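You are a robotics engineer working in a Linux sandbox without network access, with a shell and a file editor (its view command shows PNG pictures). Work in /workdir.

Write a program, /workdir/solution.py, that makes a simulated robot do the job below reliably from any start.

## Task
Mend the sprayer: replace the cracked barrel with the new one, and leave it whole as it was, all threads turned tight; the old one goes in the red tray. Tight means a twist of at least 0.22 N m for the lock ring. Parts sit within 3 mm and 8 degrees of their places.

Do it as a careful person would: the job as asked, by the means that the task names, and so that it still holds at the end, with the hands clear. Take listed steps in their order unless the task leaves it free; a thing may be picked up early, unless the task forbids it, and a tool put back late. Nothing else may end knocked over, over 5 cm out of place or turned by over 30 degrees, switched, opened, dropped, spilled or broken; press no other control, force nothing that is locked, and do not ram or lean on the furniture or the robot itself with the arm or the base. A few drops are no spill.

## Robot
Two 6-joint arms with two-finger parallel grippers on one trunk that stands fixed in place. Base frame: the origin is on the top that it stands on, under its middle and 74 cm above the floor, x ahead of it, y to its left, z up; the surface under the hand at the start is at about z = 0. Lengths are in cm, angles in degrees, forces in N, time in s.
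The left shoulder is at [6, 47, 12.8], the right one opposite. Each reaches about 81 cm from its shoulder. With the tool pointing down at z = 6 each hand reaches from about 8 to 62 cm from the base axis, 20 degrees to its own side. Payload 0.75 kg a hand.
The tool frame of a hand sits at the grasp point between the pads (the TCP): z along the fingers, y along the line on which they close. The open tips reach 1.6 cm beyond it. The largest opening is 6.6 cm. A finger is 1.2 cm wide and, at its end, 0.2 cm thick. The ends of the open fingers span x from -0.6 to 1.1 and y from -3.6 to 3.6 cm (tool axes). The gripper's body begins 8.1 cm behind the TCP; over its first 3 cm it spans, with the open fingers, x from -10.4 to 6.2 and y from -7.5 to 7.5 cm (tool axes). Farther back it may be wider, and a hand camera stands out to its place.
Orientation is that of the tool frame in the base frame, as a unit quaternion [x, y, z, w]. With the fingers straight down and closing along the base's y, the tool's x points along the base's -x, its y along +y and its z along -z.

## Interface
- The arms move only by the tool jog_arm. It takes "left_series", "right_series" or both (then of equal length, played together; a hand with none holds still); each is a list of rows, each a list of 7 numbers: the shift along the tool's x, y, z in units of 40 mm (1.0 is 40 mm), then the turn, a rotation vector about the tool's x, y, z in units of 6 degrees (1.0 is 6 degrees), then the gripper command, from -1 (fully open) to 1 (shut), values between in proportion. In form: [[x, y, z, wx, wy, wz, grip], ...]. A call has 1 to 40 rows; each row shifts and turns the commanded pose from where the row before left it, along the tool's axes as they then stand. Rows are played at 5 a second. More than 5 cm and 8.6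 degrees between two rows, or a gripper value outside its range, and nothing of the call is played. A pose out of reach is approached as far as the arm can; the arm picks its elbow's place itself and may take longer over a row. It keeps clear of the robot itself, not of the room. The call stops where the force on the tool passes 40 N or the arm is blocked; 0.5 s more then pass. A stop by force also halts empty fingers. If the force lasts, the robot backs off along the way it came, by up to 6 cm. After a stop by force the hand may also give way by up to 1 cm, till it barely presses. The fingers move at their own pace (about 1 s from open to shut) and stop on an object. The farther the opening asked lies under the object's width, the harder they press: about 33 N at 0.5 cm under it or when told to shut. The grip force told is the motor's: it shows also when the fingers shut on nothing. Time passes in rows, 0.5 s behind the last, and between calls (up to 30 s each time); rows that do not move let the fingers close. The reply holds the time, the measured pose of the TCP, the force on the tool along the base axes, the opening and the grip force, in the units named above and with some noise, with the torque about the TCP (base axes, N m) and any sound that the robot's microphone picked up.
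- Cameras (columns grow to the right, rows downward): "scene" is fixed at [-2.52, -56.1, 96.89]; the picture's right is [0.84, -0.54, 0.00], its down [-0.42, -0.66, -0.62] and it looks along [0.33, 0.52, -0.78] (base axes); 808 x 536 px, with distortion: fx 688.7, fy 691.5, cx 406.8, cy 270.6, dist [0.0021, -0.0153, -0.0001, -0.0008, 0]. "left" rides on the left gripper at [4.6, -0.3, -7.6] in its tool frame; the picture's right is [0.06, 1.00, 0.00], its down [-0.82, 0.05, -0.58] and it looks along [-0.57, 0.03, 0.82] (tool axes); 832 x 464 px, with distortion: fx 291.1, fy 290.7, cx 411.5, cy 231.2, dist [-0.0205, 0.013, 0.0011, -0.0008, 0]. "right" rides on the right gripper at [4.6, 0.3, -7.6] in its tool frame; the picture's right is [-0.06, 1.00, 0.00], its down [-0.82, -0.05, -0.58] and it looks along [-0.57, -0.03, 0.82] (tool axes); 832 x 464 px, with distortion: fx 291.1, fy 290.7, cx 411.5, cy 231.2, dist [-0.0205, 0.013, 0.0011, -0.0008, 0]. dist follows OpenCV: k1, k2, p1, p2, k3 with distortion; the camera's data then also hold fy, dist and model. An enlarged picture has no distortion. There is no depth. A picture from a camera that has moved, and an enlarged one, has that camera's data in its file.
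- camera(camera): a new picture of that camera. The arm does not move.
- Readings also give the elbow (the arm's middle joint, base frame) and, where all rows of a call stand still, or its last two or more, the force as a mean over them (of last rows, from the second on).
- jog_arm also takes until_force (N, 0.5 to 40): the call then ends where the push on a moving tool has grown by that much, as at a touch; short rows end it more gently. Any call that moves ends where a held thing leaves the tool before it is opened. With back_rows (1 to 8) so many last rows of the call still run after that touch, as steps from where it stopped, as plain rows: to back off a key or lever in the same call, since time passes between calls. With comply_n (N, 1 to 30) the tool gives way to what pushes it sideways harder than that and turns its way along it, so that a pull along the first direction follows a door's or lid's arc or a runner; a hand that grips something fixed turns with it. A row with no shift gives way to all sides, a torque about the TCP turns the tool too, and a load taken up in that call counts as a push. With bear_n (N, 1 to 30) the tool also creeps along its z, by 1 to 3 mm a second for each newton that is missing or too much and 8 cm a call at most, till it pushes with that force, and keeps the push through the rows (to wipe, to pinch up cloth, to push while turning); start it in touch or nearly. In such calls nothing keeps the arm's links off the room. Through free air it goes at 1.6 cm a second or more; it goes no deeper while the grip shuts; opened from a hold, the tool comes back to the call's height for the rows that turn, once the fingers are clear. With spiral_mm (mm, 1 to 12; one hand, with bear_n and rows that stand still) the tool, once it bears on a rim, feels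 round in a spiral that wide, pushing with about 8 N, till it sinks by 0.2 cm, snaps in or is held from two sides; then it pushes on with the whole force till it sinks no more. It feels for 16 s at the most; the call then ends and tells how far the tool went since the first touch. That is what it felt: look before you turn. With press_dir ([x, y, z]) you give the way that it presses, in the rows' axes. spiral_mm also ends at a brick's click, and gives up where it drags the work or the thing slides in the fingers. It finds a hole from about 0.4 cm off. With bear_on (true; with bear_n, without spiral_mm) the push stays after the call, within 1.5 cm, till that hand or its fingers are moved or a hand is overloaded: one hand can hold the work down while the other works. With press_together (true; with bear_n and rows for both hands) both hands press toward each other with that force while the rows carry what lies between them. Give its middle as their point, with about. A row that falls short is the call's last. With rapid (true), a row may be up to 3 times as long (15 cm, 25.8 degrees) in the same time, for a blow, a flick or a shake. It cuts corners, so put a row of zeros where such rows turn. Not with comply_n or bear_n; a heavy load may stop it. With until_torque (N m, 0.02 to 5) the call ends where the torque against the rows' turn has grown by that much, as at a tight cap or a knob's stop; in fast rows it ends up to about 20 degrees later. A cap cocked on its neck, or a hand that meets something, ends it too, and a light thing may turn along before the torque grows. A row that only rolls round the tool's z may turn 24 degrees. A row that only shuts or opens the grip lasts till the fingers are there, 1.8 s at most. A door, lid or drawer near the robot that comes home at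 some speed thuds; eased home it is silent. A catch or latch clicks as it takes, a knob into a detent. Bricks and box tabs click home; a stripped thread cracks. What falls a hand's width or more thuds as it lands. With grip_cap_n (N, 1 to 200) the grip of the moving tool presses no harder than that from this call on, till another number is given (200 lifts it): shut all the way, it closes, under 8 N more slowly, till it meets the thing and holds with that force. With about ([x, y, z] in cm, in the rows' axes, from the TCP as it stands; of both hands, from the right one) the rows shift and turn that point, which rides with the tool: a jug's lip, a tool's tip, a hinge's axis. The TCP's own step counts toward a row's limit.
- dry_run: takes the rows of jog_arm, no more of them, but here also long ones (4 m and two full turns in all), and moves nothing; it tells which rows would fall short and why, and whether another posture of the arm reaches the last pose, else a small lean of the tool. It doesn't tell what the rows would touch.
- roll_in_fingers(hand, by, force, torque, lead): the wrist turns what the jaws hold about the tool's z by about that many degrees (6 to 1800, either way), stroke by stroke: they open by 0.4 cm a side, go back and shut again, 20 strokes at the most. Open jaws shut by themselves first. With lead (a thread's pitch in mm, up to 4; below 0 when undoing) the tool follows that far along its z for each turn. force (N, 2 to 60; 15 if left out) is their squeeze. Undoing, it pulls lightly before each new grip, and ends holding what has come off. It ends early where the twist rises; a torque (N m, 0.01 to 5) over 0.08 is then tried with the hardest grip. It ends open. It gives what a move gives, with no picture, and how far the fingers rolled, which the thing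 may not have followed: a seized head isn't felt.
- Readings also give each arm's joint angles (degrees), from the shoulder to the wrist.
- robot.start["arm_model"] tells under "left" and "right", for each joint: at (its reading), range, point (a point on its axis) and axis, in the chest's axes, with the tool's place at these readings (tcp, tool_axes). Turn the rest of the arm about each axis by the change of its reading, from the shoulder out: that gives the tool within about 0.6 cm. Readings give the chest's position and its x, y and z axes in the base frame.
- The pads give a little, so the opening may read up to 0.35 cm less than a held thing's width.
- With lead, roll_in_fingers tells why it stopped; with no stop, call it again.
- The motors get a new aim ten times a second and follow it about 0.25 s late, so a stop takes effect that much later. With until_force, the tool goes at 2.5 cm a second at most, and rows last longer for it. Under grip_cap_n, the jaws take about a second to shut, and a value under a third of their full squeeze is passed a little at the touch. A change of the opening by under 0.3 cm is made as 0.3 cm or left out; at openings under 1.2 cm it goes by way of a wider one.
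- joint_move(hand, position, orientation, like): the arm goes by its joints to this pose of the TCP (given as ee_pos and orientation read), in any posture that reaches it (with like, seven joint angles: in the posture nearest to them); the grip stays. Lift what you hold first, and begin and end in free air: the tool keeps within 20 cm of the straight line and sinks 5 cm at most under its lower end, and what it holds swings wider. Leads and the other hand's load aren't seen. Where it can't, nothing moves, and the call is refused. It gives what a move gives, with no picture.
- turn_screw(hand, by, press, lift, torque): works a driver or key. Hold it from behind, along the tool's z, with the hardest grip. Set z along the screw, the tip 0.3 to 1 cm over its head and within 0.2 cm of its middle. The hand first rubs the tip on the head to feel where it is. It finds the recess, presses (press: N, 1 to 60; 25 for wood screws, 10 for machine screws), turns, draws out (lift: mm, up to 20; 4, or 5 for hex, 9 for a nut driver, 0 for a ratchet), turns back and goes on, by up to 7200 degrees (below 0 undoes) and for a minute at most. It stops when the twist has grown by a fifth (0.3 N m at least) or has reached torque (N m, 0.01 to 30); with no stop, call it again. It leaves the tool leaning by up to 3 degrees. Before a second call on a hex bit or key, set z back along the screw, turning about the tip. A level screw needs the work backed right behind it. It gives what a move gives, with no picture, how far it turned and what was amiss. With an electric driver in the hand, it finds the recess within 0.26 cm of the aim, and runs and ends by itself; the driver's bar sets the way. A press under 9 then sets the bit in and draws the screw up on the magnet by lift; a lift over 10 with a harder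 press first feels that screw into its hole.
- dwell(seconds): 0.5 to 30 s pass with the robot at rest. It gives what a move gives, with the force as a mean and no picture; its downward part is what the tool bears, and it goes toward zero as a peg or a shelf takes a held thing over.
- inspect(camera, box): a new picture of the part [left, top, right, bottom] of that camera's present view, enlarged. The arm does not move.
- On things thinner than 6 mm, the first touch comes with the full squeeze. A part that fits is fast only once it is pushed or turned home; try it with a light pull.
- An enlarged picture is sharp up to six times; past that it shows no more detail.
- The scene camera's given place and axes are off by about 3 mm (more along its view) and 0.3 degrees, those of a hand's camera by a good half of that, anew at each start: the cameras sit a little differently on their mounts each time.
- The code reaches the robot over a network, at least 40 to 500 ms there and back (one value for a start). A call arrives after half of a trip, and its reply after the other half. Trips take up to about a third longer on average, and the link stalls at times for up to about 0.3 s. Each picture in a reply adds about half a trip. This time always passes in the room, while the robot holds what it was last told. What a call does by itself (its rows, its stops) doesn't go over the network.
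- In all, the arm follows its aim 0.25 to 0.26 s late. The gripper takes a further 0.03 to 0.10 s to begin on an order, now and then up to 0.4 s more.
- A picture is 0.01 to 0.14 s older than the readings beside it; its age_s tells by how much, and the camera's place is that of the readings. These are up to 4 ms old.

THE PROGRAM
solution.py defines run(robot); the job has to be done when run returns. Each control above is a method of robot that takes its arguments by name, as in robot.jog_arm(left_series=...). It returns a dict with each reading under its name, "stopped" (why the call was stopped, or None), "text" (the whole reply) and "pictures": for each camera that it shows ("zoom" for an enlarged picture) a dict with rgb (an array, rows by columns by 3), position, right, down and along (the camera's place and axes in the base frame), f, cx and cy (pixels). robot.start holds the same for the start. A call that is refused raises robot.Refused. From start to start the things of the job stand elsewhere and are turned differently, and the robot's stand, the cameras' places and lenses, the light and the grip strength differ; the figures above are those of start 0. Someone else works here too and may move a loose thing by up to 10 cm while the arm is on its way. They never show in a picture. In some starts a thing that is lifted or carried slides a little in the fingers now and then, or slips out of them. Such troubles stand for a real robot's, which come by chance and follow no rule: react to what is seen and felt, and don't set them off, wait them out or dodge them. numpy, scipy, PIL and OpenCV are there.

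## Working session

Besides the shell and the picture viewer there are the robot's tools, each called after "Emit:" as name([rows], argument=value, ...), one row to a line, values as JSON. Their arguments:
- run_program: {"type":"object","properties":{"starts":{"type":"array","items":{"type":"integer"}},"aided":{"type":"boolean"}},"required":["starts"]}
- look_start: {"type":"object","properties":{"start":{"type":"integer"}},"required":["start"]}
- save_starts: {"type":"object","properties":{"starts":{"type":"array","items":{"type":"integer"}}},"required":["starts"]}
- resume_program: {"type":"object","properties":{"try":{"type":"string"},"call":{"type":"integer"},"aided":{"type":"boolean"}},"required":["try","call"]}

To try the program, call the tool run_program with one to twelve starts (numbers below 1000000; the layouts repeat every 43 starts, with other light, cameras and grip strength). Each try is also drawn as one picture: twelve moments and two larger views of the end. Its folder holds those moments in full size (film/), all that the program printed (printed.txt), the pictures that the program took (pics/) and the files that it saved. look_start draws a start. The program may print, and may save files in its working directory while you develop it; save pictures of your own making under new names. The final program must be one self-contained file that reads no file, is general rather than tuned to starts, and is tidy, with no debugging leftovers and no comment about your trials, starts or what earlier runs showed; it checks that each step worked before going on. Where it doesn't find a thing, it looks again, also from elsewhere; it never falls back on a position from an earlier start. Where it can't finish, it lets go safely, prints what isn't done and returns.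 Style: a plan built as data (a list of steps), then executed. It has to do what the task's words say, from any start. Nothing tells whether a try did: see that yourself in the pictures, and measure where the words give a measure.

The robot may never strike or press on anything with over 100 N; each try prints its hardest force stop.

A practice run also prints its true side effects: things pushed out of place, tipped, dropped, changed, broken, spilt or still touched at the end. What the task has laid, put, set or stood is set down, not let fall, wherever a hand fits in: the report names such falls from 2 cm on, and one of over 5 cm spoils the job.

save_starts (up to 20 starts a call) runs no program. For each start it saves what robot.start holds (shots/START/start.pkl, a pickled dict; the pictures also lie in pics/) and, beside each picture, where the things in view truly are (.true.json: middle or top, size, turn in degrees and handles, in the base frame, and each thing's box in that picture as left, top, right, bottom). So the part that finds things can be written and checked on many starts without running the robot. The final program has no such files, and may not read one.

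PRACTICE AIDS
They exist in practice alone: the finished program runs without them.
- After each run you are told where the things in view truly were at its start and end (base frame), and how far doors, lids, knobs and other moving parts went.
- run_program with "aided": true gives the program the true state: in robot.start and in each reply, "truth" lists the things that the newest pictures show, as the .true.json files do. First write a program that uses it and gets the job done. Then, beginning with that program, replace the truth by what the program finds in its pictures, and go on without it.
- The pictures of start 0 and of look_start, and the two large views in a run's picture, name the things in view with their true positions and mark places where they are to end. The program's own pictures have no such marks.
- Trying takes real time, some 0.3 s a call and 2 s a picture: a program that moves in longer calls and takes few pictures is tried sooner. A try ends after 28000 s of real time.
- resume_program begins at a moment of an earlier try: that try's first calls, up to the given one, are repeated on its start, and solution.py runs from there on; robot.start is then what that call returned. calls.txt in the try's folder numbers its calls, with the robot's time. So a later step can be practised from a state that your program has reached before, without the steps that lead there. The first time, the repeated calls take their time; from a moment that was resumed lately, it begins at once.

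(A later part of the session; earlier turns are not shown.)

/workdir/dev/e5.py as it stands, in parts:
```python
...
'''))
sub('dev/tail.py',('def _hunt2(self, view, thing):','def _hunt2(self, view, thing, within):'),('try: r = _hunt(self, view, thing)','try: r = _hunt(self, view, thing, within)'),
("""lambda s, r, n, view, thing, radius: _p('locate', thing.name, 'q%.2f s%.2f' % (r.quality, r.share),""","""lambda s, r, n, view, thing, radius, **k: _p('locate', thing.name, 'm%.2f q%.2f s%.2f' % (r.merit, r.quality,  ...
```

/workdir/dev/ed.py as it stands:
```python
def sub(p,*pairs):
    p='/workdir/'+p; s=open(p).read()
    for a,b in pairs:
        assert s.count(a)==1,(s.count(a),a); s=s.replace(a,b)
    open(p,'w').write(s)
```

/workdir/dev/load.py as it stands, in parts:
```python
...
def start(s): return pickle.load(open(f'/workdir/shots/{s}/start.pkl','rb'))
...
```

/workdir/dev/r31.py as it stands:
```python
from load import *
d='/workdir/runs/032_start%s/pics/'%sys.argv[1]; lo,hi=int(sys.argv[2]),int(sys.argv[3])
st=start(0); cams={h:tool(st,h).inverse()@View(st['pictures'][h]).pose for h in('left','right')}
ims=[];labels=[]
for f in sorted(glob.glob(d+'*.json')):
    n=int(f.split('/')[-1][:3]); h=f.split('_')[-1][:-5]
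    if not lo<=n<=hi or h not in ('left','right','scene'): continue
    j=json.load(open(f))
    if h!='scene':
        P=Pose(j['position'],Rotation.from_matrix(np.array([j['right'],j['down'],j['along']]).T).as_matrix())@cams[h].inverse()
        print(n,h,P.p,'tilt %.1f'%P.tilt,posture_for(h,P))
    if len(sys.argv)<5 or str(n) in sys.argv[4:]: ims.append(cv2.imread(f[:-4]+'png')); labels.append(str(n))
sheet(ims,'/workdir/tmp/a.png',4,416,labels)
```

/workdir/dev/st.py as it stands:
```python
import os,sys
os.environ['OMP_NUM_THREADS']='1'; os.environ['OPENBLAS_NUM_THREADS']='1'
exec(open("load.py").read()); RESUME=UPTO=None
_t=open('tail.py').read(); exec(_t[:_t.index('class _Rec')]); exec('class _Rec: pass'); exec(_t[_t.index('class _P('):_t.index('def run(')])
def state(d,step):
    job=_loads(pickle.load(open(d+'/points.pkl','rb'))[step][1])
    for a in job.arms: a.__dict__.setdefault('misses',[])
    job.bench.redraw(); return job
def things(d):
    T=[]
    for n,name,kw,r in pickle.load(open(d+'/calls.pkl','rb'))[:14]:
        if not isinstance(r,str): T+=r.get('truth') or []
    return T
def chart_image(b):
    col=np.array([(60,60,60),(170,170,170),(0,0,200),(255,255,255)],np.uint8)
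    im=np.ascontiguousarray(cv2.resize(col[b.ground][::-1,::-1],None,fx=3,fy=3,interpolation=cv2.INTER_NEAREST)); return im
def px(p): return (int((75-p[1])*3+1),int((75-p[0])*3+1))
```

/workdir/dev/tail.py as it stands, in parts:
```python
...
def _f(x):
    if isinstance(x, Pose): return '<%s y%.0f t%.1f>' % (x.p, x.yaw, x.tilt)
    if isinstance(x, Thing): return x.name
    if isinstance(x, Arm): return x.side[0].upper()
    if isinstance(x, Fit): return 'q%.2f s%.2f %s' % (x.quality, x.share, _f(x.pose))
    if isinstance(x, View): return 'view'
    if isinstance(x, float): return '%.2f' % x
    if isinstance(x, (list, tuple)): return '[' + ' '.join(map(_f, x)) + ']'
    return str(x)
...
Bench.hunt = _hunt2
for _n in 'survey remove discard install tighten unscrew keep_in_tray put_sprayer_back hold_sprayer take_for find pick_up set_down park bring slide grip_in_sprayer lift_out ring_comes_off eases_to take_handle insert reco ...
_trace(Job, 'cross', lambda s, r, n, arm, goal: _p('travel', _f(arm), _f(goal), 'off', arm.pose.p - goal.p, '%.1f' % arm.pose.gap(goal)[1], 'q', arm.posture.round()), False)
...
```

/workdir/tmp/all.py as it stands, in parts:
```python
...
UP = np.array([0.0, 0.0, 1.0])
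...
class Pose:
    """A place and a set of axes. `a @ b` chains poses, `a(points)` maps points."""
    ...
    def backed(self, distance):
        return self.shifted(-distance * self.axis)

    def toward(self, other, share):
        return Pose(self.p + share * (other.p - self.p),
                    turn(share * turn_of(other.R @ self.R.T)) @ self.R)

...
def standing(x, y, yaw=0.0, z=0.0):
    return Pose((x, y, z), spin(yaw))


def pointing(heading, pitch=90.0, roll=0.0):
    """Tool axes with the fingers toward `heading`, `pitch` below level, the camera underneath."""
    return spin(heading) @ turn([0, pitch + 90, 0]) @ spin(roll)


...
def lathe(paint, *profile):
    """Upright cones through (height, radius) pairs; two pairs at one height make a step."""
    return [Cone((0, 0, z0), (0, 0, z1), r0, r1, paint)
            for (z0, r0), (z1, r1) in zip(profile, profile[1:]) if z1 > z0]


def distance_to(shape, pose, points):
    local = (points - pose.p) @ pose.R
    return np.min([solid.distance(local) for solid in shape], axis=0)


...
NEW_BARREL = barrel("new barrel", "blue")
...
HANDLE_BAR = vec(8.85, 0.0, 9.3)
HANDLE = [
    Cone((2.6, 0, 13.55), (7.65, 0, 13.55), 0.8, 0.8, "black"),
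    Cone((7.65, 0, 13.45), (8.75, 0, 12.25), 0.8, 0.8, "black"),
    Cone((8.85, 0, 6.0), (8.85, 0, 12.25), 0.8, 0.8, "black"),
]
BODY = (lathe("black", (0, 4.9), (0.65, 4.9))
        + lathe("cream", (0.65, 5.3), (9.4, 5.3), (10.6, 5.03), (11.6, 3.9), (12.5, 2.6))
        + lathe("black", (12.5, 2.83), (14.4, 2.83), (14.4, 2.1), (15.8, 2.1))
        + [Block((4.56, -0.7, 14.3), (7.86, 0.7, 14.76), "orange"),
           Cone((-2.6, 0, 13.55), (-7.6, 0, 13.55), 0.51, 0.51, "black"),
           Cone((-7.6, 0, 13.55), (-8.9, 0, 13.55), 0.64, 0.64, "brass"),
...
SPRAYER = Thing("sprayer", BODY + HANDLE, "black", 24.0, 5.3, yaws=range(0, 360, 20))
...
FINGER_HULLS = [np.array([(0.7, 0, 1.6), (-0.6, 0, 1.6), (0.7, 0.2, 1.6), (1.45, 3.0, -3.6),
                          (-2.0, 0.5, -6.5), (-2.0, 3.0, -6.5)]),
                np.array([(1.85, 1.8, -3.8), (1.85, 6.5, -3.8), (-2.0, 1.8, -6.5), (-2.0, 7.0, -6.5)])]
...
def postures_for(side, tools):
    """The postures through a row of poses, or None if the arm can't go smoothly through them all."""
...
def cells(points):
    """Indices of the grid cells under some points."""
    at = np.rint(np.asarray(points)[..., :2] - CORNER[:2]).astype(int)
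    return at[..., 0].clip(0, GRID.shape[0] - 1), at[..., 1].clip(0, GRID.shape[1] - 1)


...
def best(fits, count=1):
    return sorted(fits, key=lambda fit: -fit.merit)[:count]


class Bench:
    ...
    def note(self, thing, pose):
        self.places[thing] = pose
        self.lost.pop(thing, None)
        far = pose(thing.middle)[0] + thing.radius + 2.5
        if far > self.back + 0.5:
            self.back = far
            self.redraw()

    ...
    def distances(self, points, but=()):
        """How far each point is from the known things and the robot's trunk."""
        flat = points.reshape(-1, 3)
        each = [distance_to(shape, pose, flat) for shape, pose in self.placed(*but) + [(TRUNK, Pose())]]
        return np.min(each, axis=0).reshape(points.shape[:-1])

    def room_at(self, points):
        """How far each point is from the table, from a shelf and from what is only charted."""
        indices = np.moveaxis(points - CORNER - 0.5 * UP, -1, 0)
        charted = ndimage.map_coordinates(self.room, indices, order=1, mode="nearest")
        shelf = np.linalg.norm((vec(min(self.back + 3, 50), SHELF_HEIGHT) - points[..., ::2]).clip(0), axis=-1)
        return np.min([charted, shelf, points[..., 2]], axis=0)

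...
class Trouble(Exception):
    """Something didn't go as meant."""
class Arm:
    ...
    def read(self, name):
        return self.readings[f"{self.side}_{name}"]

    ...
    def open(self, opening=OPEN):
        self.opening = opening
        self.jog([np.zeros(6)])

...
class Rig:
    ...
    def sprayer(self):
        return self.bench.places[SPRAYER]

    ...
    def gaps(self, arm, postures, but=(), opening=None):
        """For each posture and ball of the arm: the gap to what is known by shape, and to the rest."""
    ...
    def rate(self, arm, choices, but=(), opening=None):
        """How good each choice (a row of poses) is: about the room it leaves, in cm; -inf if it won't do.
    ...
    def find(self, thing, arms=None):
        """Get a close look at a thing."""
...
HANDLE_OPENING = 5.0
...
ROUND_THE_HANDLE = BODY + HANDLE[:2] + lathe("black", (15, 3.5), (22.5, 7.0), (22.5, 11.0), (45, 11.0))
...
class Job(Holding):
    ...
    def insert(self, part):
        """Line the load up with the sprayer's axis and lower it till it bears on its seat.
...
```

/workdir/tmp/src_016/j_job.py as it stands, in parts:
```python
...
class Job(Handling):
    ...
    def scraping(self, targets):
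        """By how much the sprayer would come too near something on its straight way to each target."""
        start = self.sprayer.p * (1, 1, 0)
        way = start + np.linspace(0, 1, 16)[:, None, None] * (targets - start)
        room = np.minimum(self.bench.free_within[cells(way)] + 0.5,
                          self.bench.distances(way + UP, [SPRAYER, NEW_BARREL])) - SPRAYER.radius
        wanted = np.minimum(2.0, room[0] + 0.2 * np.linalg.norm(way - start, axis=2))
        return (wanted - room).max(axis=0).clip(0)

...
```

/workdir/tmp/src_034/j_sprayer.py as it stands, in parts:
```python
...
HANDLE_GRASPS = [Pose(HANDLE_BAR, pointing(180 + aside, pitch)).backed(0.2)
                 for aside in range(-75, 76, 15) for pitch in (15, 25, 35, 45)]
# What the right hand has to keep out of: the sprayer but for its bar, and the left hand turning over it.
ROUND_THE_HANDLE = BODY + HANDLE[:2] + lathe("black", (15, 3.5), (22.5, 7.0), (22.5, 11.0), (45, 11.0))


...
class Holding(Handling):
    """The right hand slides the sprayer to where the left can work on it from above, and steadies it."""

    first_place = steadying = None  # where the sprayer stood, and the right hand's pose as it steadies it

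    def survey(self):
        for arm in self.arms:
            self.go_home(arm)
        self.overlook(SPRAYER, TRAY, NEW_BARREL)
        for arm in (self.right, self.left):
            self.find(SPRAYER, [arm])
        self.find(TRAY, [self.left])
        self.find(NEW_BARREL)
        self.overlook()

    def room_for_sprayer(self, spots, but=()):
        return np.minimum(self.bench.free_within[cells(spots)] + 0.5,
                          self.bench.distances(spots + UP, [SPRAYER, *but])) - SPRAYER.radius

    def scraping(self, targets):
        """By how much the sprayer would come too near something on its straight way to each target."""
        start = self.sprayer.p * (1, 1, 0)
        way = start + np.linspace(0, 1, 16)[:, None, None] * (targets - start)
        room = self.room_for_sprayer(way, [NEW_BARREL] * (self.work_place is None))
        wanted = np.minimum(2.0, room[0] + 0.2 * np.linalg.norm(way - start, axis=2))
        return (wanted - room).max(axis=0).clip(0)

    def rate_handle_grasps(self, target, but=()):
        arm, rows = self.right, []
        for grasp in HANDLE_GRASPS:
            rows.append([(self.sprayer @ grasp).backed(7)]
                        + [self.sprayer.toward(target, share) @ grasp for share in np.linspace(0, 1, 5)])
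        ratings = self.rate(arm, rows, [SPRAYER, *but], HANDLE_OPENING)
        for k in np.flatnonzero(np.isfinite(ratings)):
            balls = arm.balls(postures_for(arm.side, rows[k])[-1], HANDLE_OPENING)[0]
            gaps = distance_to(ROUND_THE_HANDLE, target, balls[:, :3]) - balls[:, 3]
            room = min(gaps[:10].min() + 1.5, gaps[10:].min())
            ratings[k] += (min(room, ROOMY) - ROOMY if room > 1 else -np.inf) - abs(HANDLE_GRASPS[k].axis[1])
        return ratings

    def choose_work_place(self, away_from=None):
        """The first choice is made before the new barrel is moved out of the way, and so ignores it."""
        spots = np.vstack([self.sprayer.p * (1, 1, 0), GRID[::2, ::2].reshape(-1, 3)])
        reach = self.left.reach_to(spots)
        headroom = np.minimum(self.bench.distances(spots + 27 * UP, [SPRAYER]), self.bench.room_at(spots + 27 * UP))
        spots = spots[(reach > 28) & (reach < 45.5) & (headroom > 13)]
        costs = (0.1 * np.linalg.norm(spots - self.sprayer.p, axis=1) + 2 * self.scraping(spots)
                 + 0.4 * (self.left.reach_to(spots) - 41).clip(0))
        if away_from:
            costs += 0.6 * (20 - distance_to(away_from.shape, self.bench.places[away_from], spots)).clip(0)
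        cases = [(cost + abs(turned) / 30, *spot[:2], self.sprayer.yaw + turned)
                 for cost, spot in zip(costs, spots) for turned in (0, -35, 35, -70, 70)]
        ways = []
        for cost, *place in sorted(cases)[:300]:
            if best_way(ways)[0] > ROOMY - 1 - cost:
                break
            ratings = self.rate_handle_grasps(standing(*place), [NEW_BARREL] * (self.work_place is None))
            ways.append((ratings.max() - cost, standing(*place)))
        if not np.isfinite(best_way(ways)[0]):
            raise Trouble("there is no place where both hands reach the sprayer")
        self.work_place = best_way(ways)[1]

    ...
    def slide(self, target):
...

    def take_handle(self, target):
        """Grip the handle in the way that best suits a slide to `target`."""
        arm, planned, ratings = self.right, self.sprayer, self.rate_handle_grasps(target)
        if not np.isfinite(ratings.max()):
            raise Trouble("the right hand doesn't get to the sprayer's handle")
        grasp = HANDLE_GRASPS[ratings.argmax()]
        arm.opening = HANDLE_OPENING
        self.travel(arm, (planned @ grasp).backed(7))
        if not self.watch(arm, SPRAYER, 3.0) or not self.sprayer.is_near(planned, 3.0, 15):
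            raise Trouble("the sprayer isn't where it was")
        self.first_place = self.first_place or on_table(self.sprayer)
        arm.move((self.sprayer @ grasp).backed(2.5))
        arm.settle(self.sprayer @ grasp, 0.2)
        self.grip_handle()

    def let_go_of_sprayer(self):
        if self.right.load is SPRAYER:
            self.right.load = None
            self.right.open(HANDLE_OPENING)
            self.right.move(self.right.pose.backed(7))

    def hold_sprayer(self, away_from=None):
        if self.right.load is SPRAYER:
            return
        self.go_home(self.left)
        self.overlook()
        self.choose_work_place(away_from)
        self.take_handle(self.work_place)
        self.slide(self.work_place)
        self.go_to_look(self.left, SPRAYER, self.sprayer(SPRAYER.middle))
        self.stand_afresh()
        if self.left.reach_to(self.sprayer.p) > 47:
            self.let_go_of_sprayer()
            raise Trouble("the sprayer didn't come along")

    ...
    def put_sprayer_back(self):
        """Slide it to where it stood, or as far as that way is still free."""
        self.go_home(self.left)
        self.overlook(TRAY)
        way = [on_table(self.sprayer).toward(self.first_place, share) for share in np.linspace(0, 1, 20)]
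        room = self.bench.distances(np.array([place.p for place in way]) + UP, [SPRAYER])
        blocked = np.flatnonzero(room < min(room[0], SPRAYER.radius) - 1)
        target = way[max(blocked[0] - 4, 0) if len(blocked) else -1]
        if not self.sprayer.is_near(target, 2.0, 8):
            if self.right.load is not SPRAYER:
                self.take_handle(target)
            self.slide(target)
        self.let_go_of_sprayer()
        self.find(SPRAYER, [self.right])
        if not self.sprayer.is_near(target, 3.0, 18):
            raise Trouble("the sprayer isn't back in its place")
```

```bash
cd /workdir/dev; cat > r33.py <<'EOF'
exec(open('st.py').read())
for d,x,y,yaw in (('027_start91',34,9.3,-33),('033_start27',33.1,7,-17),('031_start148',30.9,1,-12),('025_start54',18.6,-19.3,-138),('033_start26',23.6,-8.8,-9)):
    job=state('/workdir/runs/'+d,1); b=job.bench; P=standing(x,y,yaw); b.note(SPRAYER,P); arm=job.right
    print(d,'back',b.back)
    for aside in (-105,-90,-75,-60,-45,-30):
        out=[]
        for pitch in (15,25,35,45,55,65):
            g=Pose(HANDLE_BAR,pointing(180+aside,pitch)).backed(.2); row=[(P@g).backed(7),P@g]; q=postures_for('right',row)
            if q is None: out.append('   noIK           '); continue
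            known,rest=job.gaps(arm,q,[SPRAYER,NEW_BARREL,job.left],HANDLE_OPENING)
            balls=arm.balls(q[-1],HANDLE_OPENING)[0]; gaps=distance_to(ROUND_THE_HANDLE,P,balls[:,:3])-balls[:,3]
            out.append('k%4.1f r%4.1f f%4.1f p%4.1f'%(min(known.min(),9),min(rest[:,10:].min(),9),gaps[:10].min(),gaps[10:].min()))
        print(aside,' | '.join(out))
EOF
python3 r33.py; python3 - <<'EOF'
import glob,json,re
Y=[]
for f in sorted(glob.glob('/workdir/shots/*/pics/*scene.true.json')):
    T=json.load(open(f)); T=T if isinstance(T,list) else T.get('things',T)
    for t in T:
        if t['name']=='hand sprayer': Y.append((f.split('/')[3],[round(v) for v in t['centre'][:2]],round(t['yaw'])))
print(Y)
EOF
```

```text
027_start91 back 41.8
-105 k 9.0 r 2.4 f-1.6 p-0.3 | k 9.0 r 3.9 f-1.3 p-1.5 | k 9.0 r 5.5 f-0.9 p-2.4 | k 9.0 r 7.1 f-0.8 p-3.0 | k 9.0 r 6.7 f-1.3 p-3.0 | k 9.0 r 6.0 f-1.7 p-3.6
-90    noIK            |    noIK            |    noIK            | k 9.0 r 5.1 f-0.4 p-3.0 | k 9.0 r 4.9 f-0.4 p-3.0 | k 9.0 r 4.6 f-0.6 p-3.3
-75 k 9.0 r 1.5 f 0.1 p 0.7 | k 9.0 r 2.3 f 0.1 p-1.2 | k 9.0 r 2.7 f 0.1 p-2.4 | k 9.0 r 3.0 f 0.1 p-3.0 | k 9.0 r 3.2 f 0.1 p-3.0 | k 9.0 r 3.1 f 0.0 p-2.8
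-60 k 9.0 r-0.9 f 0.2 p 1.6 | k 9.0 r-0.1 f 0.3 p-0.4 | k 9.0 r 0.6 f 0.3 p-2.3 | k 9.0 r 1.1 f 0.4 p-3.0 | k 9.0 r 1.6 f 0.5 p-3.0 | k 9.0 r 1.9 f 0.5 p-2.8
-45 k 9.0 r-3.4 f 0.6 p 2.5 | k 9.0 r-2.2 f 0.6 p 0.3 | k 9.0 r-1.4 f 0.7 p-1.8 | k 9.0 r-0.5 f 0.8 p-3.0 | k 9.0 r 0.2 f 0.9 p-3.0 | k 9.0 r 0.9 f 1.0 p-2.8
-30 k 9.0 r-4.1 f 1.1 p 3.1 | k 9.0 r-3.7 f 1.2 p 0.9 | k 9.0 r-2.9 f 1.3 p-1.3 | k 9.0 r-1.7 f 1.4 p-3.0 | k 9.0 r-0.7 f 1.5 p-3.0 |    noIK           
033_start27 back 46.0
-105    noIK            |    noIK            |    noIK            | k 9.0 r 6.7 f-0.8 p-3.0 | k 9.0 r 8.2 f-1.3 p-3.0 | k 9.0 r 8.0 f-1.7 p-3.6
-90 k 9.0 r 1.5 f-0.5 p-0.1 | k 9.0 r 3.2 f-0.4 p-1.5 | k 9.0 r 5.0 f-0.4 p-2.4 | k 9.0 r 6.3 f-0.4 p-3.0 | k 9.0 r 6.5 f-0.4 p-3.0 | k 9.0 r 6.7 f-0.6 p-3.3
-75 k 9.0 r 1.5 f 0.1 p 0.7 | k 9.0 r 3.1 f 0.1 p-1.2 | k 9.0 r 3.8 f 0.1 p-2.4 | k 9.0 r 4.4 f 0.1 p-3.0 | k 9.0 r 5.1 f 0.1 p-3.0 | k 9.0 r 5.6 f 0.0 p-2.8
-60 k 9.0 r-0.4 f 0.2 p 1.6 | k 9.0 r 1.1 f 0.3 p-0.4 | k 9.0 r 1.9 f 0.3 p-2.3 | k 9.0 r 3.0 f 0.4 p-3.0 | k 9.0 r 3.9 f 0.5 p-3.0 | k 9.0 r 4.8 f 0.5 p-2.8
-45 k 9.0 r-3.2 f 0.6 p 2.5 | k 9.0 r-1.6 f 0.6 p 0.3 | k 9.0 r 0.2 f 0.7 p-1.8 | k 9.0 r 1.9 f 0.8 p-3.0 | k 9.0 r 3.1 f 0.9 p-3.0 |    noIK           
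-30    noIK            |    noIK            |    noIK            |    noIK            |    noIK            |    noIK           
031_start148 back 39.28257109512552
-105 k 9.0 r 2.1 f-1.6 p-0.3 | k 9.0 r 3.2 f-1.3 p-1.5 |    noIK            | k 9.0 r 3.7 f-0.8 p-3.0 | k 9.0 r 3.6 f-1.3 p-3.0 | k 9.0 r 3.4 f-1.7 p-3.6
-90 k 9.0 r 0.1 f-0.5 p-0.1 | k 9.0 r 0.7 f-0.4 p-1.5 | k 9.0 r 1.2 f-0.4 p-2.4 | k 9.0 r 1.7 f-0.4 p-3.0 | k 9.0 r 1.9 f-0.4 p-3.0 | k 9.0 r 2.1 f-0.6 p-3.3
-75 k 9.0 r-2.4 f 0.1 p 0.7 | k 9.0 r-1.5 f 0.1 p-1.2 | k 9.0 r-0.8 f 0.1 p-2.4 | k 9.0 r-0.2 f 0.1 p-3.0 | k 9.0 r 0.5 f 0.1 p-3.0 | k 9.0 r 1.1 f 0.0 p-2.8
-60 k 9.0 r-3.7 f 0.2 p 1.6 | k 9.0 r-3.5 f 0.3 p-0.4 | k 9.0 r-2.5 f 0.3 p-2.3 | k 9.0 r-1.6 f 0.4 p-3.0 | k 9.0 r-0.5 f 0.5 p-3.0 | k 9.0 r 0.5 f 0.5 p-2.8
-45 k 9.0 r-4.7 f 0.6 p 2.5 | k 9.0 r-4.1 f 0.6 p 0.3 | k 9.0 r-3.7 f 0.7 p-1.8 | k 9.0 r-2.4 f 0.8 p-3.0 | k 9.0 r-1.1 f 0.9 p-3.0 | k 9.0 r 0.1 f 1.0 p-2.8
-30    noIK            |    noIK            |    noIK            |    noIK            |    noIK            |    noIK           
025_start54 back 40.32316967203255
-105    noIK            | k-0.7 r 6.9 f-1.3 p-1.5 | k 2.4 r 8.1 f-0.9 p-2.4 | k 6.1 r 9.0 f-0.8 p-3.0 | k 9.0 r 9.0 f-1.3 p-3.5 | k 9.0 r 9.0 f-1.7 p-4.3
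-90 k-0.3 r 4.6 f-0.5 p-0.1 | k 0.3 r 5.7 f-0.4 p-1.5 | k 2.5 r 7.0 f-0.4 p-2.4 | k 5.8 r 8.5 f-0.4 p-3.0 | k 9.0 r 9.0 f-0.4 p-3.0 | k 9.0 r 9.0 f-0.6 p-3.3
-75 k 5.7 r 3.0 f 0.1 p 0.7 | k 5.9 r 4.3 f 0.1 p-1.2 | k 6.5 r 5.9 f 0.1 p-2.4 | k 8.4 r 7.5 f 0.1 p-3.0 | k 9.0 r 9.0 f 0.1 p-3.0 | k 9.0 r 9.0 f 0.0 p-2.8
-60    noIK            |    noIK            | k 9.0 r 5.5 f 0.3 p-2.3 | k 9.0 r 7.2 f 0.4 p-3.0 | k 9.0 r 9.0 f 0.5 p-3.0 | k 9.0 r 7.5 f 0.5 p-2.8
-45    noIK            |    noIK            |    noIK            |    noIK            | k 9.0 r 7.6 f 0.9 p-3.0 | k 9.0 r 4.9 f 1.0 p-2.8
-30    noIK            |    noIK            |    noIK            |    noIK            | k 9.0 r 4.4 f 1.5 p-3.0 | k 9.0 r 2.1 f 1.6 p-3.0
033_start26 back 39.0
-105 k 9.0 r 3.3 f-1.6 p-0.3 | k 9.0 r 4.6 f-1.3 p-1.5 | k 9.0 r 6.1 f-0.9 p-2.4 |    noIK            | k 9.0 r 9.0 f-1.3 p-3.0 | k 9.0 r 9.0 f-1.7 p-3.6
-90 k 9.0 r 3.3 f-0.5 p-0.1 | k 9.0 r 4.5 f-0.4 p-1.5 | k 9.0 r 6.0 f-0.4 p-2.4 | k 9.0 r 7.3 f-0.4 p-3.0 | k 9.0 r 7.6 f-0.4 p-3.0 | k 9.0 r 7.9 f-0.6 p-3.3
-75 k 9.0 r 2.6 f 0.1 p 0.7 | k 9.0 r 3.9 f 0.1 p-1.2 | k 9.0 r 4.8 f 0.1 p-2.4 | k 9.0 r 5.5 f 0.1 p-3.0 | k 9.0 r 6.2 f 0.1 p-3.0 | k 9.0 r 6.9 f 0.0 p-2.8
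-60 k 9.0 r-0.3 f 0.2 p 1.6 | k 9.0 r 1.7 f 0.3 p-0.4 | k 9.0 r 3.0 f 0.3 p-2.3 | k 9.0 r 4.1 f 0.4 p-3.0 | k 9.0 r 5.2 f 0.5 p-3.0 | k 9.0 r 6.2 f 0.5 p-2.8
-45 k 9.0 r-3.1 f 0.6 p 2.5 | k 9.0 r-1.0 f 0.6 p 0.3 | k 9.0 r 1.0 f 0.7 p-1.8 | k 9.0 r 3.1 f 0.8 p-3.0 | k 9.0 r 4.6 f 0.9 p-3.0 | k 9.0 r 5.9 f 1.0 p-2.8
-30 k 9.0 r-4.1 f 1.1 p 3.1 | k 9.0 r-4.1 f 1.2 p 0.9 | k 9.0 r-0.8 f 1.3 p-1.3 | k 9.0 r 1.8 f 1.4 p-3.0 | k 9.0 r 4.3 f 1.5 p-3.0 | k 9.0 r 5.8 f 1.6 p-3.0
[('0', [31, 8], -76), ('1', [25, 7], -67), ('10', [23, 1], -65), ('11', [20, -18], -77), ('12', [30, -7], -149), ('13', [28, 10], -99), ('14', [27, -2], -97), ('15', [18, -1], -19), ('16', [35, 8], -136), ('17', [24, 0], -119), ('18', [30, -5], -98), ('19', [31, 5], -98), ('2', [44, -8], -82), ('3', [34, -6], -83), ('4', [23, -14], -69), ('5', [31, 8], -83), ('6', [23, -6], -87), ('7', [23, 3], -89), ('8', [26, 1], -85), ('9', [28, 6], -98)]
```

```bash
cd /workdir/dev; cat > /tmp/e2.py <<'EOF'
import sys; sys.path.insert(0,'/workdir/dev')
from ed import sub
sub('src/j_sprayer.py',
('''                 for aside in range(-75, 76, 15) for pitch in (15, 25, 35, 45)]
# What the right hand has to keep out of: the sprayer but for its bar, and the left hand turning over it.
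ROUND_THE_HANDLE = BODY + HANDLE[:2] + lathe("black", (15, 3.5), (22.5, 7.0), (22.5, 11.0), (45, 11.0))
''','''                 for aside in range(-75, 76, 15) for pitch in (15, 25, 40, 55)]
# What the right hand has to keep out of: the sprayer but for its bar and, at work, the left hand turning over it.
AT_REST = BODY + HANDLE[:2] + lathe("black", (15, 3.5), (22.5, 3.5))
AT_WORK = AT_REST + lathe("black", (15, 3.5), (22.5, 7.0), (22.5, 11.0), (45, 11.0))
'''),
('''    first_place = steadying = None  # where the sprayer stood, and the right hand's pose as it steadies it
''','''    first_place = steadying = None  # where the sprayer stood, and the right hand's pose as it steadies it
    grip = None  # which of the grasps it has on the handle

    @property
    def ignored(self):
        """The first work place is chosen before the new barrel is moved out of the way."""
        return [SPRAYER] if self.work_place else [SPRAYER, NEW_BARREL]
'''),
('''    def room_for_sprayer(self, spots, but=()):
        return np.minimum(self.bench.free_within[cells(spots)] + 0.5,
                          self.bench.distances(spots + UP, [SPRAYER, *but])) - SPRAYER.radius

''',''),
('''        room = self.room_for_sprayer(way, [NEW_BARREL] * (self.work_place is None))
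''','''        room = np.minimum(self.bench.free_within[cells(way)] + 0.5,
                          self.bench.distances(way + UP, self.ignored)) - SPRAYER.radius
'''),
('''    def rate_handle_grasps(self, target, but=()):
        arm, rows = self.right, []
        for grasp in HANDLE_GRASPS:
            rows.append([(self.sprayer @ grasp).backed(7)]
                        + [self.sprayer.toward(target, share) @ grasp for share in np.linspace(0, 1, 5)])
        ratings = self.rate(arm, rows, [SPRAYER, *but], HANDLE_OPENING)
''','''    def rate_handle_grasps(self, start, target, keep_out):
        """How well each grasp suits a slide of the sprayer from one place to another."""
        arm, way = self.right, [start.toward(target, share) for share in np.linspace(0, 1, 5)]
        rows = [[(start @ grasp).backed(7)] + [place @ grasp for place in way] for grasp in HANDLE_GRASPS]
        ratings = self.rate(arm, rows, self.ignored, HANDLE_OPENING)
'''),
('''distance_to(ROUND_THE_HANDLE, target,''','''distance_to(keep_out, target,'''),
('''    def choose_work_place(self, away_from=None):
        """The first choice is made before the new barrel is moved out of the way, and so ignores it."""
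''','''    def rate_work_place(self, place):
        """The grip that slides the sprayer there had best be one that can steady it, too."""
        def rating(start, keep_out):
            return self.rate_handle_grasps(start, place, keep_out).max()

        direct = rating(self.sprayer, AT_WORK)
        return direct if np.isfinite(direct) else min(rating(self.sprayer, AT_REST), rating(place, AT_WORK)) - 2

    def choose_work_place(self, away_from=None):
'''),
('''            ratings = self.rate_handle_grasps(standing(*place), [NEW_BARREL] * (self.work_place is None))
            ways.append((ratings.max() - cost, standing(*place)))
''','''            ways.append((self.rate_work_place(standing(*place)) - cost, standing(*place)))
'''),
('''    def take_handle(self, target):
        """Grip the handle in the way that best suits a slide to `target`."""
        arm, planned, ratings = self.right, self.sprayer, self.rate_handle_grasps(target)
        if not np.isfinite(ratings.max()):
            raise Trouble("the right hand doesn't get to the sprayer's handle")
        grasp = HANDLE_GRASPS[ratings.argmax()]
        arm.opening = HANDLE_OPENING
''','''    def take_handle(self, ratings):
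        """Grip the handle by the grasp that is rated best."""
        if not np.isfinite(ratings.max()):
            raise Trouble("the right hand doesn't get to the sprayer's handle")
        self.grip = ratings.argmax()
        arm, planned, grasp = self.right, self.sprayer, HANDLE_GRASPS[self.grip]
        arm.opening = HANDLE_OPENING
'''),
('''    def hold_sprayer(self, away_from=None):
''','''    def shift_sprayer(self, target):
        """Slide it to a place and leave it there. The handle is taken anew unless the present grip will do."""
        ratings = self.rate_handle_grasps(self.sprayer, target, AT_REST)
        if self.right.load is not SPRAYER or ratings[self.grip] < ratings.max() - 4:
            self.let_go_of_sprayer()
            self.take_handle(ratings)
        self.slide(target)
        self.let_go_of_sprayer()

    def hold_sprayer(self, away_from=None):
'''),
('''        self.take_handle(self.work_place)
        self.slide(self.work_place)
''','''        if not np.isfinite(self.rate_handle_grasps(self.sprayer, self.work_place, AT_WORK).max()):
            self.shift_sprayer(self.work_place)
            self.find(SPRAYER, [self.right])
        self.take_handle(self.rate_handle_grasps(self.sprayer, self.work_place, AT_WORK))
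        self.slide(self.work_place)
'''),
('''            if self.right.load is not SPRAYER:
                self.take_handle(target)
            self.slide(target)
''','''            self.shift_sprayer(target)
'''))
sub('dev/tail.py',("put_in_tray give_up let_go_of_sprayer'","put_in_tray give_up let_go_of_sprayer shift_sprayer'"),
("    if isinstance(x, View): return 'view'\n","    if isinstance(x, View): return 'view'\n    if isinstance(x, np.ndarray) and len(x) == len(HANDLE_GRASPS): return 'aside %d pitch %d r %.1f' % (x.argmax() // 4 * 15 - 75, (15, 25, 40, 55)[x.argmax() % 4], x.max())\n"))
EOF
python3 /tmp/e2.py; awk 'length>120' ../src/*.py; grep -n "room_for_sprayer\|ROUND_THE" ../src/*.py; cat load.py | head -30
cat > r32.py <<'EOF'
"""planner Monte Carlo of choose_work_place: r32.py seed n"""
exec(open('st.py').read())
rng=np.random.default_rng(int(sys.argv[1])); N=int(sys.argv[2])
ds=sorted(glob.glob('/workdir/runs/031_*')+glob.glob('/workdir/runs/033_*')+glob.glob('/workdir/runs/027_*')+glob.glob('/workdir/runs/025_*'))
ok=0; T=[]
for k in range(N):
    d=ds[rng.integers(len(ds))]; job=state(d,1); b=job.bench; S=job.sprayer
    for _ in range(200):
        p=S.p+np.r_[rng.normal(0,3,2),0]; yaw=rng.uniform(-170,-5); P=standing(*p[:2],yaw)
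        pts=P(np.array([(8.85,0,6),(8.85,0,12),(-8,0,13.5)]))
        if min(b.free_within[cells(P.p)]+.5,b.distances(P.p[None]+UP,[SPRAYER])[0])>5.3 and b.distances(pts,[SPRAYER]).min()>2.5 and b.room_at(pts).min()>1.5: break
    else: continue
    b.note(SPRAYER,P); t=time.time()
    try:
        job.choose_work_place(); T.append(time.time()-t); W=job.work_place; job.work_place=None; r=job.rate_handle_grasps(P,W,AT_WORK); ok+=1; two=''
        if not np.isfinite(r.max()): two='VIA '+_f(job.rate_handle_grasps(P,W,AT_REST)); r=job.rate_handle_grasps(W,W,AT_WORK)
        if '-v' in sys.argv or r.max()<-1 or two: print(d[-12:],P.p[:2].round(),'%.0f'%yaw,'back %.0f'%b.back,'->',W.p[:2].round(),'%.0f'%W.yaw,_f(r),two,'scr %.1f'%job.scraping(W.p[None])[0],'%.0fs'%T[-1],flush=True)
    except Trouble as e: print(d[-12:],P.p[:2].round(1),'%.0f'%yaw,'back %.0f'%b.back,'FAIL','%.0fs'%(time.time()-t),flush=True)
print(ok,'of',N,np.percentile(T,(50,90,100)))
EOF
sed -i 's/^def state(d,step):/exec(_t[_t.index("def _f("):_t.index("def _trace(")])\ndef state(d,step):/' st.py
(timeout 560 python3 r32.py 1 70 > /tmp/o1.txt 2>&1 &) ; timeout 560 python3 r32.py 2 70 > /tmp/o2.txt 2>&1; sleep 10; cat /tmp/o1.txt /tmp/o2.txt
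```

```text
import glob,pickle,sys,json,time
sys.path.insert(0,'/workdir')
def source(upto='z'):
    return ''.join(open(f).read() for f in sorted(glob.glob('/workdir/src/*.py')) if f.split('/')[-1][0]<=upto)
open('/workdir/tmp/all.py','w').write(source())
exec(compile(source(),'/workdir/tmp/all.py','exec'))
np.set_printoptions(precision=2,suppress=True,linewidth=170)
from tools_sheet import sheet
def log(n): return pickle.load(open(glob.glob(f'/workdir/runs/{n:03d}_*')[0]+'/log.pkl','rb'))
def start(s): return pickle.load(open(f'/workdir/shots/{s}/start.pkl','rb'))
def truths(s):
    T={}
    for c in('scene','left','right'):
        for t in json.load(open(f'/workdir/shots/{s}/pics/000_{c}.true.json'))['things']: T[t['name']]=t
    return T
def draw(view,items,crop=True,size=540,others=()):
    im=view.rgb[:,:,::-1].copy(); m=view.blocked_at<999; im[m]=im[m]//4*3+np.array([40,0,0],np.uint8)
    E=[Edges(view,s,p,others,step=.2) for s,p in items]; px=np.vstack([e.pixels for e in E]+[np.zeros((0,2))])
    lo,hi=(px.min(0),px.max(0)) if crop and len(px) else (np.zeros(2),view.size)
    mid=(lo+hi)/2; w=max(hi[0]-lo[0],(hi[1]-lo[1])*1.33)*(1.15 if crop else 1)+8; k=size/w
    M=np.array([[k,0,size/2-k*mid[0]],[0,k,size*.375-k*mid[1]]]); im=cv2.warpAffine(im,M,(size,int(size*.75)),flags=cv2.INTER_CUBIC)
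    for u in px@M[:,:2].T+M[:,2]: cv2.circle(im,(int(u[0]*8),int(u[1]*8)),7 if crop else 4,(0,255,0),-1,cv2.LINE_AA,3)
    return im
def truth(e,name):
    for t in e['truth'] or []:
        if t['name']==name: return t
def qof(st,h): return np.delete(st[h+'_joint angles'],2)*MIRRORS[h]
def tool(st,h): return Pose(st[h+'_ee_pos'],Rotation.from_quat(st[h+'_orientation']).as_matrix())
def draw2(view,shape,pose,size=540,others=()):
    im=view.rgb[:,:,::-1].copy(); im=(255*(im/255.)**.7).astype(np.uint8)
/027_start91 [34.  9.] -33 back 42 -> [22. 13.] -33 aside -30 pitch 15 r 1.8 VIA aside -75 pitch 55 r 1.2 scr 0.0 16s
031_start147 [32. -7.] -40 back 40 -> [14.  3.] -40 aside 0 pitch 15 r 2.1 VIA aside -60 pitch 55 r 1.2 scr 0.0 1s
/027_start88 [42.6 -3.3] -8 back 51 FAIL 4s
031_start144 [19. -3.] -157 back 35 -> [16.  7.] -122 aside 15 pitch 25 r -1.2  scr 0.0 11s
/027_start94 [26.  1.] -40 back 35 -> [14.  9.] -40 aside -15 pitch 15 r 1.8 VIA aside -60 pitch 55 r 1.5 scr 0.0 21s
031_start146 [21.  0.] -9 back 37 -> [18.  9.] -44 aside -15 pitch 15 r 1.8 VIA aside -15 pitch 55 r 1.6 scr 0.0 12s
/027_start91 [31.8  5.1] -5 back 40 FAIL 9s
/025_start59 [36.  3.] -44 back 44 -> [20.  9.] -44 aside 0 pitch 15 r 2.1 VIA aside -45 pitch 55 r 1.6 scr 0.0 10s
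/025_start54 [ 19. -19.] -138 back 40 -> [14.  7.] -103 aside 30 pitch 15 r 1.0 VIA aside 60 pitch 55 r 0.9 scr 0.0 21s
/033_start26 [19. -9.] -154 back 39 -> [14.  3.] -119 aside 0 pitch 15 r 1.4 VIA aside 0 pitch 55 r 1.4 scr 1.0 7s
031_start144 [15. -6.] -164 back 35 -> [26.  9.] -129 aside 0 pitch 15 r 1.8 VIA aside 45 pitch 55 r 1.1 scr 0.0 9s
/027_start88 [44. -6.] -42 back 52 -> [36. 19.] -42 aside -60 pitch 15 r -1.4  scr 0.0 5s
/033_start27 [33.  7.] -17 back 46 -> [18.  9.] -17 aside -30 pitch 15 r 1.3 VIA aside -60 pitch 55 r 1.4 scr 0.0 17s
031_start143 [24. -2.] -8 back 36 -> [20.  9.] -43 aside -30 pitch 15 r 1.1 VIA aside -75 pitch 55 r 1.0 scr 0.0 9s
/027_start91 [27.  6.] -24 back 40 -> [26. 11.] -24 aside -60 pitch 15 r -1.2  scr 0.0 14s
/027_start92 [21. -0.] -169 back 46 -> [14.  7.] -99 aside 30 pitch 15 r 1.2 VIA aside 60 pitch 55 r 1.0 scr 0.0 12s
031_start148 [31.  1.] -12 back 39 -> [22.  9.] -12 aside -60 pitch 15 r -0.4 VIA aside -75 pitch 55 r -1.8 scr 0.0 15s
/025_start56 [28.  4.] -10 back 45 -> [24. 11.] -10 aside -60 pitch 15 r -1.1  scr 0.0 9s
/025_start61 [31. -5.] -50 back 40 -> [22.  5.] -50 aside -45 pitch 15 r -1.0  scr 1.1 2s
/025_start57 [29. -3.] -52 back 37 -> [14.  7.] -52 aside -15 pitch 15 r 2.2 VIA aside -45 pitch 55 r 1.5 scr 0.0 10s
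/033_start26 [24. -9.] -9 back 39 -> [10.  9.] -9 aside -30 pitch 15 r 1.8 VIA aside -15 pitch 55 r 1.5 scr 1.6 4s
031_start146 [25. -1.] -12 back 37 -> [14.  7.] -12 aside -45 pitch 15 r 0.4 VIA aside -60 pitch 55 r 1.1 scr 0.0 16s
/033_start26 [20. -9.] -140 back 39 -> [12.  7.] -105 aside 30 pitch 15 r 0.3 VIA aside 60 pitch 55 r 1.3 scr 1.0 8s
70 of 70 [ 1.67 12.43 18.26]
```

```bash
cd /workdir/dev; cat > r34.py <<'EOF'
exec(open('st.py').read())
trig=[s for s in BODY if s.paint=='orange']; valve=[s for s in BODY if s.paint=='yellow']
def hullpts(opening):
    rng=np.random.default_rng(0); out=[]
    for h in FINGER_HULLS:
        w=rng.dirichlet(np.ones(len(h))*.25,1500); p=np.vstack([h,w@h])+(0,opening/2,0); out+=[p,p*(1,-1,1)]
    return np.vstack(out)
for aside in (-75,-60,-45,-30,0,45,60,75):
    out=[]
    for pitch in (15,25,40,48,55):
        g=Pose(HANDLE_BAR,pointing(180+aside,pitch)).backed(.2); r=[]
        for shape in (trig,HANDLE[:2],[s for s in BODY if s.paint=='cream']):
            r.append(min(distance_to(shape,Pose(),g.backed(b)(hullpts(o))).min() for o,b in ((5,0),(1.6,0),(5,2.5))))
        out.append('t%4.1f h%4.1f b%4.1f'%tuple(r))
    print(aside,' | '.join(out))
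EOF
python3 r34.py
```

```text
-75 t 3.5 h 1.4 b 0.4 | t 3.1 h 1.2 b 0.4 | t 2.1 h 0.7 b 0.4 | t 1.6 h 0.4 b 0.4 | t 1.1 h 0.2 b 0.4
-60 t 3.7 h 1.5 b 0.6 | t 3.2 h 1.3 b 0.6 | t 2.3 h 0.7 b 0.7 | t 1.8 h 0.5 b 0.7 | t 1.3 h 0.2 b 0.7
-45 t 3.8 h 1.5 b 0.8 | t 3.4 h 1.4 b 0.7 | t 2.6 h 0.8 b 0.8 | t 2.0 h 0.5 b 0.9 | t 1.6 h 0.3 b 0.9
-30 t 4.0 h 1.6 b 1.2 | t 3.6 h 1.5 b 1.1 | t 2.9 h 0.9 b 1.2 | t 2.3 h 0.6 b 1.3 | t 1.8 h 0.3 b 1.4
0 t 4.2 h 1.8 b 2.1 | t 3.9 h 1.7 b 2.1 | t 3.2 h 1.2 b 2.1 | t 2.8 h 0.8 b 2.2 | t 2.3 h 0.5 b 2.3
45 t 3.8 h 1.5 b 0.8 | t 3.4 h 1.4 b 0.7 | t 2.6 h 0.8 b 0.8 | t 2.0 h 0.5 b 0.9 | t 1.6 h 0.3 b 0.9
60 t 3.7 h 1.5 b 0.6 | t 3.2 h 1.3 b 0.6 | t 2.3 h 0.7 b 0.7 | t 1.8 h 0.5 b 0.7 | t 1.3 h 0.2 b 0.7
75 t 3.5 h 1.4 b 0.4 | t 3.1 h 1.2 b 0.4 | t 2.1 h 0.7 b 0.4 | t 1.6 h 0.4 b 0.4 | t 1.1 h 0.2 b 0.4
```

```bash
cd /workdir/dev; sed -i 's/for pitch in (15, 25, 40, 55)/for pitch in (15, 25, 40, 50)/' ../src/j_sprayer.py; sed -i 's/(15, 25, 40, 55)/(15, 25, 40, 50)/' tail.py; cat > r35.py <<'EOF'
exec(open('st.py').read())
for d in sorted(glob.glob('/workdir/runs/031_*')+glob.glob('/workdir/runs/033_*')+glob.glob('/workdir/runs/027_*')+glob.glob('/workdir/runs/025_*')):
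    job=state(d,1); P=job.sprayer; t=time.time(); job.choose_work_place(); t=time.time()-t
    W=job.work_place; job.work_place=None; r=job.rate_handle_grasps(P,W,AT_WORK); two=''
    if not np.isfinite(r.max()): two='VIA '+_f(job.rate_handle_grasps(P,W,AT_REST)); r=job.rate_handle_grasps(W,W,AT_WORK)
    print(int(d.split('start')[1])%43,d[-12:],P.p[:2].round(),'%.0f'%P.yaw,'back %.0f'%job.bench.back,'->',W.p[:2].round(),'%.0f'%W.yaw,_f(r),two,'scr %.1f'%job.scraping(W.p[None])[0],'%.0fs'%t,flush=True)
EOF
python3 r35.py | sort -n; python3 r31.py 22 70 175
```

```text
0 /025_start43 [31.  8.] -76 back 46 -> [18.  9.] -76 aside 0 pitch 15 r 1.0  scr 0.0 1s
0 031_start129 [31.  8.] -76 back 45 -> [28. 13.] -76 aside 0 pitch 15 r 1.0  scr 0.0 2s
1 /027_start87 [26.  7.] -68 back 45 -> [24. 11.] -68 aside -15 pitch 15 r 1.1  scr 0.0 2s
1 031_start130 [26.  7.] -67 back 44 -> [22.  9.] -67 aside -15 pitch 15 r 1.2  scr 0.0 3s
2 /027_start88 [43. -7.] -82 back 51 -> [38. 21.] -82 aside 0 pitch 15 r 1.8  scr 0.0 0s
2 031_start131 [43. -7.] -82 back 51 -> [36. 21.] -82 aside 0 pitch 15 r 1.7  scr 0.0 0s
3 /025_start46 [35. -6.] -83 back 43 -> [22.  9.] -83 aside 0 pitch 15 r 0.9  scr 0.0 2s
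3 /027_start89 [35. -6.] -83 back 45 -> [22.  9.] -83 aside 0 pitch 15 r 0.9  scr 0.0 2s
4 /025_start47 [ 23. -13.] -69 back 46 -> [14.  7.] -69 aside 0 pitch 15 r 1.0  scr 0.0 1s
5 /027_start91 [31.  8.] -83 back 40 -> [28. 13.] -83 aside 0 pitch 15 r 0.9  scr 0.0 2s
5 031_start134 [31.  8.] -83 back 42 -> [28. 13.] -83 aside 0 pitch 15 r 0.9  scr 0.0 2s
6 /027_start92 [22. -7.] -86 back 46 -> [12.  7.] -86 aside 15 pitch 15 r 1.9  scr 0.0 0s
7 /025_start50 [23.  3.] -89 back 41 -> [18.  9.] -89 aside 15 pitch 15 r 1.9  scr 0.0 0s
8 /027_start94 [26.  1.] -85 back 35 -> [24. 11.] -85 aside 0 pitch 15 r 0.9  scr 0.0 2s
9 /025_start52 [28.  6.] -99 back 50 -> [22.  5.] -99 aside 15 pitch 15 r 1.2  scr 0.0 2s
9 031_start138 [28.  6.] -99 back 50 -> [22.  5.] -99 aside 15 pitch 15 r 1.2  scr 0.0 2s
10 /027_start96 [23.  1.] -65 back 49 -> [18.  9.] -65 aside -15 pitch 15 r 2.0  scr 0.0 0s
11 /025_start54 [ 21. -18.] -77 back 40 -> [14.  7.] -77 aside 0 pitch 15 r 1.0  scr 0.0 2s
11 /027_start97 [ 20. -18.] -77 back 41 -> [16.  7.] -77 aside 0 pitch 15 r 1.1  scr 0.0 1s
12 /027_start98 [31. -6.] -148 back 46 -> [16.  3.] -113 aside -15 pitch 15 r 2.1  scr 0.0 1s
12 031_start141 [31. -6.] -149 back 44 -> [16.  3.] -114 aside -15 pitch 15 r 2.1  scr 0.1 1s
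13 /025_start56 [28. 11.] -99 back 45 -> [28. 13.] -99 aside 0 pitch 15 r 1.5  scr 0.0 1s
13 031_start142 [28. 10.] -99 back 46 -> [28. 13.] -99 aside 0 pitch 15 r 1.5  scr 0.0 1s
14 /025_start57 [27. -2.] -96 back 36 -> [22.  9.] -96 aside 15 pitch 15 r 0.6  scr 0.0 3s
14 031_start143 [27. -2.] -96 back 36 -> [22.  9.] -96 aside 15 pitch 15 r 0.6  scr 0.0 3s
15 /025_start58 [17. -1.] -18 back 35 -> [14.  7.] -18 aside -45 pitch 15 r -1.1  scr 0.0 5s
15 027_start101 [17. -2.] -18 back 35 -> [14.  7.] -53 aside 0 pitch 15 r 2.5 VIA aside 0 pitch 50 r 2.8 scr 0.0 2s
15 031_start144 [17. -2.] -18 back 35 -> [14.  7.] -53 aside 0 pitch 15 r 2.6 VIA aside 0 pitch 50 r 2.8 scr 0.0 3s
16 /025_start59 [36.  8.] -135 back 44 -> [32. 15.] -135 aside 0 pitch 15 r 2.2  scr 0.0 0s
17 027_start103 [25. -0.] -120 back 37 -> [26. 11.] -120 aside -15 pitch 15 r 1.7  scr 0.0 1s
17 031_start146 [25. -0.] -119 back 37 -> [26. 11.] -119 aside -15 pitch 15 r 1.6  scr 0.0 1s
18 /025_start61 [31. -4.] -98 back 40 -> [22.  5.] -98 aside 15 pitch 15 r 0.5  scr 1.1 0s
18 027_start104 [31. -4.] -99 back 40 -> [14.  3.] -99 aside 30 pitch 15 r 0.4  scr 0.0 1s
18 031_start147 [31. -4.] -99 back 40 -> [14.  3.] -99 aside 30 pitch 15 r 0.3  scr 0.0 1s
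19 /025_start62 [31.  5.] -99 back 39 -> [32. 15.] -99 aside 15 pitch 15 r 0.6  scr 0.0 1s
19 031_start148 [31.  5.] -99 back 39 -> [28. 13.] -99 aside 15 pitch 15 r 0.6  scr 0.0 6s
22 /033_start22 [25.  5.] -124 back 41 -> [26. 11.] -124 aside -15 pitch 15 r 2.1  scr 0.0 0s
26 /033_start26 [ 20. -10.] -100 back 39 -> [12.  7.] -100 aside 30 pitch 15 r 0.5  scr 1.0 0s
27 /033_start27 [32.  8.] -20 back 46 -> [28. 13.] -20 aside -60 pitch 15 r -1.1  scr 0.0 12s
30 /033_start30 [21. -6.] -93 back 38 -> [12.  3.] -93 aside 15 pitch 15 r 0.8  scr 1.9 0s
71 left [30.18 41.22  6.56] tilt 178.1 [-14.95 -10.89 135.09   2.25  56.27  45.33]
78 left [30.39 41.62  9.02] tilt 177.5 [-14.25 -14.45 133.05   2.61  60.48  46.29]
81 left [26.41 10.8  24.35] tilt 176.0 [-62.52  11.33  72.49   4.06  96.27 -12.65]
83 left [26.65 10.71 22.16] tilt 176.1 [-62.24  11.57  76.33   3.93  92.4  -12.24]
94 left [12.92 22.94 13.03] tilt 177.3 [-76.12 -17.12 127.09   2.89  70.2   13.8 ]
103 left [12.75 22.99 15.11] tilt 177.2 [-76.49 -19.02 124.56   2.86  74.03  14.25]
105 left [26.46 10.77 22.41] tilt 176.9 [-61.96  10.51  77.31   2.96  91.37 149.26]
108 left [26.51 10.5  20.29] tilt 176.9 [-62.09  10.99  80.67   2.99  87.51 148.97]
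119 left [26.51 10.49 21.51] tilt 176.9 [-62.14  11.24  77.99   3.08  90.29 149.92]
122 left [26.79 10.39 20.49] tilt 176.6 [-61.96  11.29  79.89   3.26  87.79 149.4 ]
133 left [26.62 10.38 21.65] tilt 176.7 [-62.17  11.47  77.42   3.26  90.53 149.63]
135 left [26.86 10.26 20.41] tilt 176.9 [-61.85  11.93  79.14   3.06  88.36 149.31]
144 left [26.85 10.03 18.3 ] tilt 176.9 [ -62.     12.33   82.61    3.03   84.2  -150.12]
153 left [29.95 53.13  5.98] tilt 179.0 [ 13.6  -10.8  136.32   1.15  54.29 -45.37]
161 left [29.28 53.33  7.57] tilt 175.8 [ 13.39 -16.24 137.98   2.7   54.67 -45.92]
163 left [27.08 10.46 21.57] tilt 176.0 [-61.91  12.25  76.52   4.    91.32  -9.51]
166 left [26.57  9.76 20.25] tilt 177.4 [-62.3   12.73  78.3    2.59  88.66 -10.06]
```

```bash
cd /workdir/runs/032_start22; ls; cat printed.txt; sed -n 108,135p calls.txt | cut -c1-260
```

```text
calls.txt
film
film.png
pics
printed.txt
solution.py
done: look over the table
done: choose a place to work
done: bring the new barrel within reach
done: slide the sprayer there and steady it
done: take off the dosing cup
done: take out the plunger
unscrew the lock ring: the left arm was stopped: stopped in row 8 (left hand): the arm was blocked; the commanded pose is now the measured one
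done: unscrew the lock ring
done: put the cracked barrel in the red tray
done: put in the new barrel
done: put on the lock ring
done: turn the lock ring tight
done: put in the plunger
done: put on the dosing cup
done: slide the sprayer back
done: see that the cracked barrel is still in the tray
done: take the hands clear
108 200.3 s camera
109 201.9 s jog_arm
110 202.1 s camera
111 203.7 s jog_arm
112 204.9 s jog_arm
113 206.4 s jog_arm
114 209.0 s jog_arm
115 213.2 s jog_arm
116 215.4 s jog_arm
117 215.6 s camera
118 216.7 s jog_arm
119 219.1 s jog_arm
120 220.4 s jog_arm
121 222.8 s jog_arm
122 224.4 s jog_arm
123 225.2 s jog_arm
124 225.4 s camera
125 231.0 s jog_arm
126 231.1 s camera
127 233.3 s jog_arm
128 234.1 s jog_arm
129 238.1 s jog_arm
130 241.4 s jog_arm
131 242.4 s jog_arm
132 244.4 s jog_arm
133 244.6 s camera
134 250.3 s jog_arm
135 250.4 s camera
```

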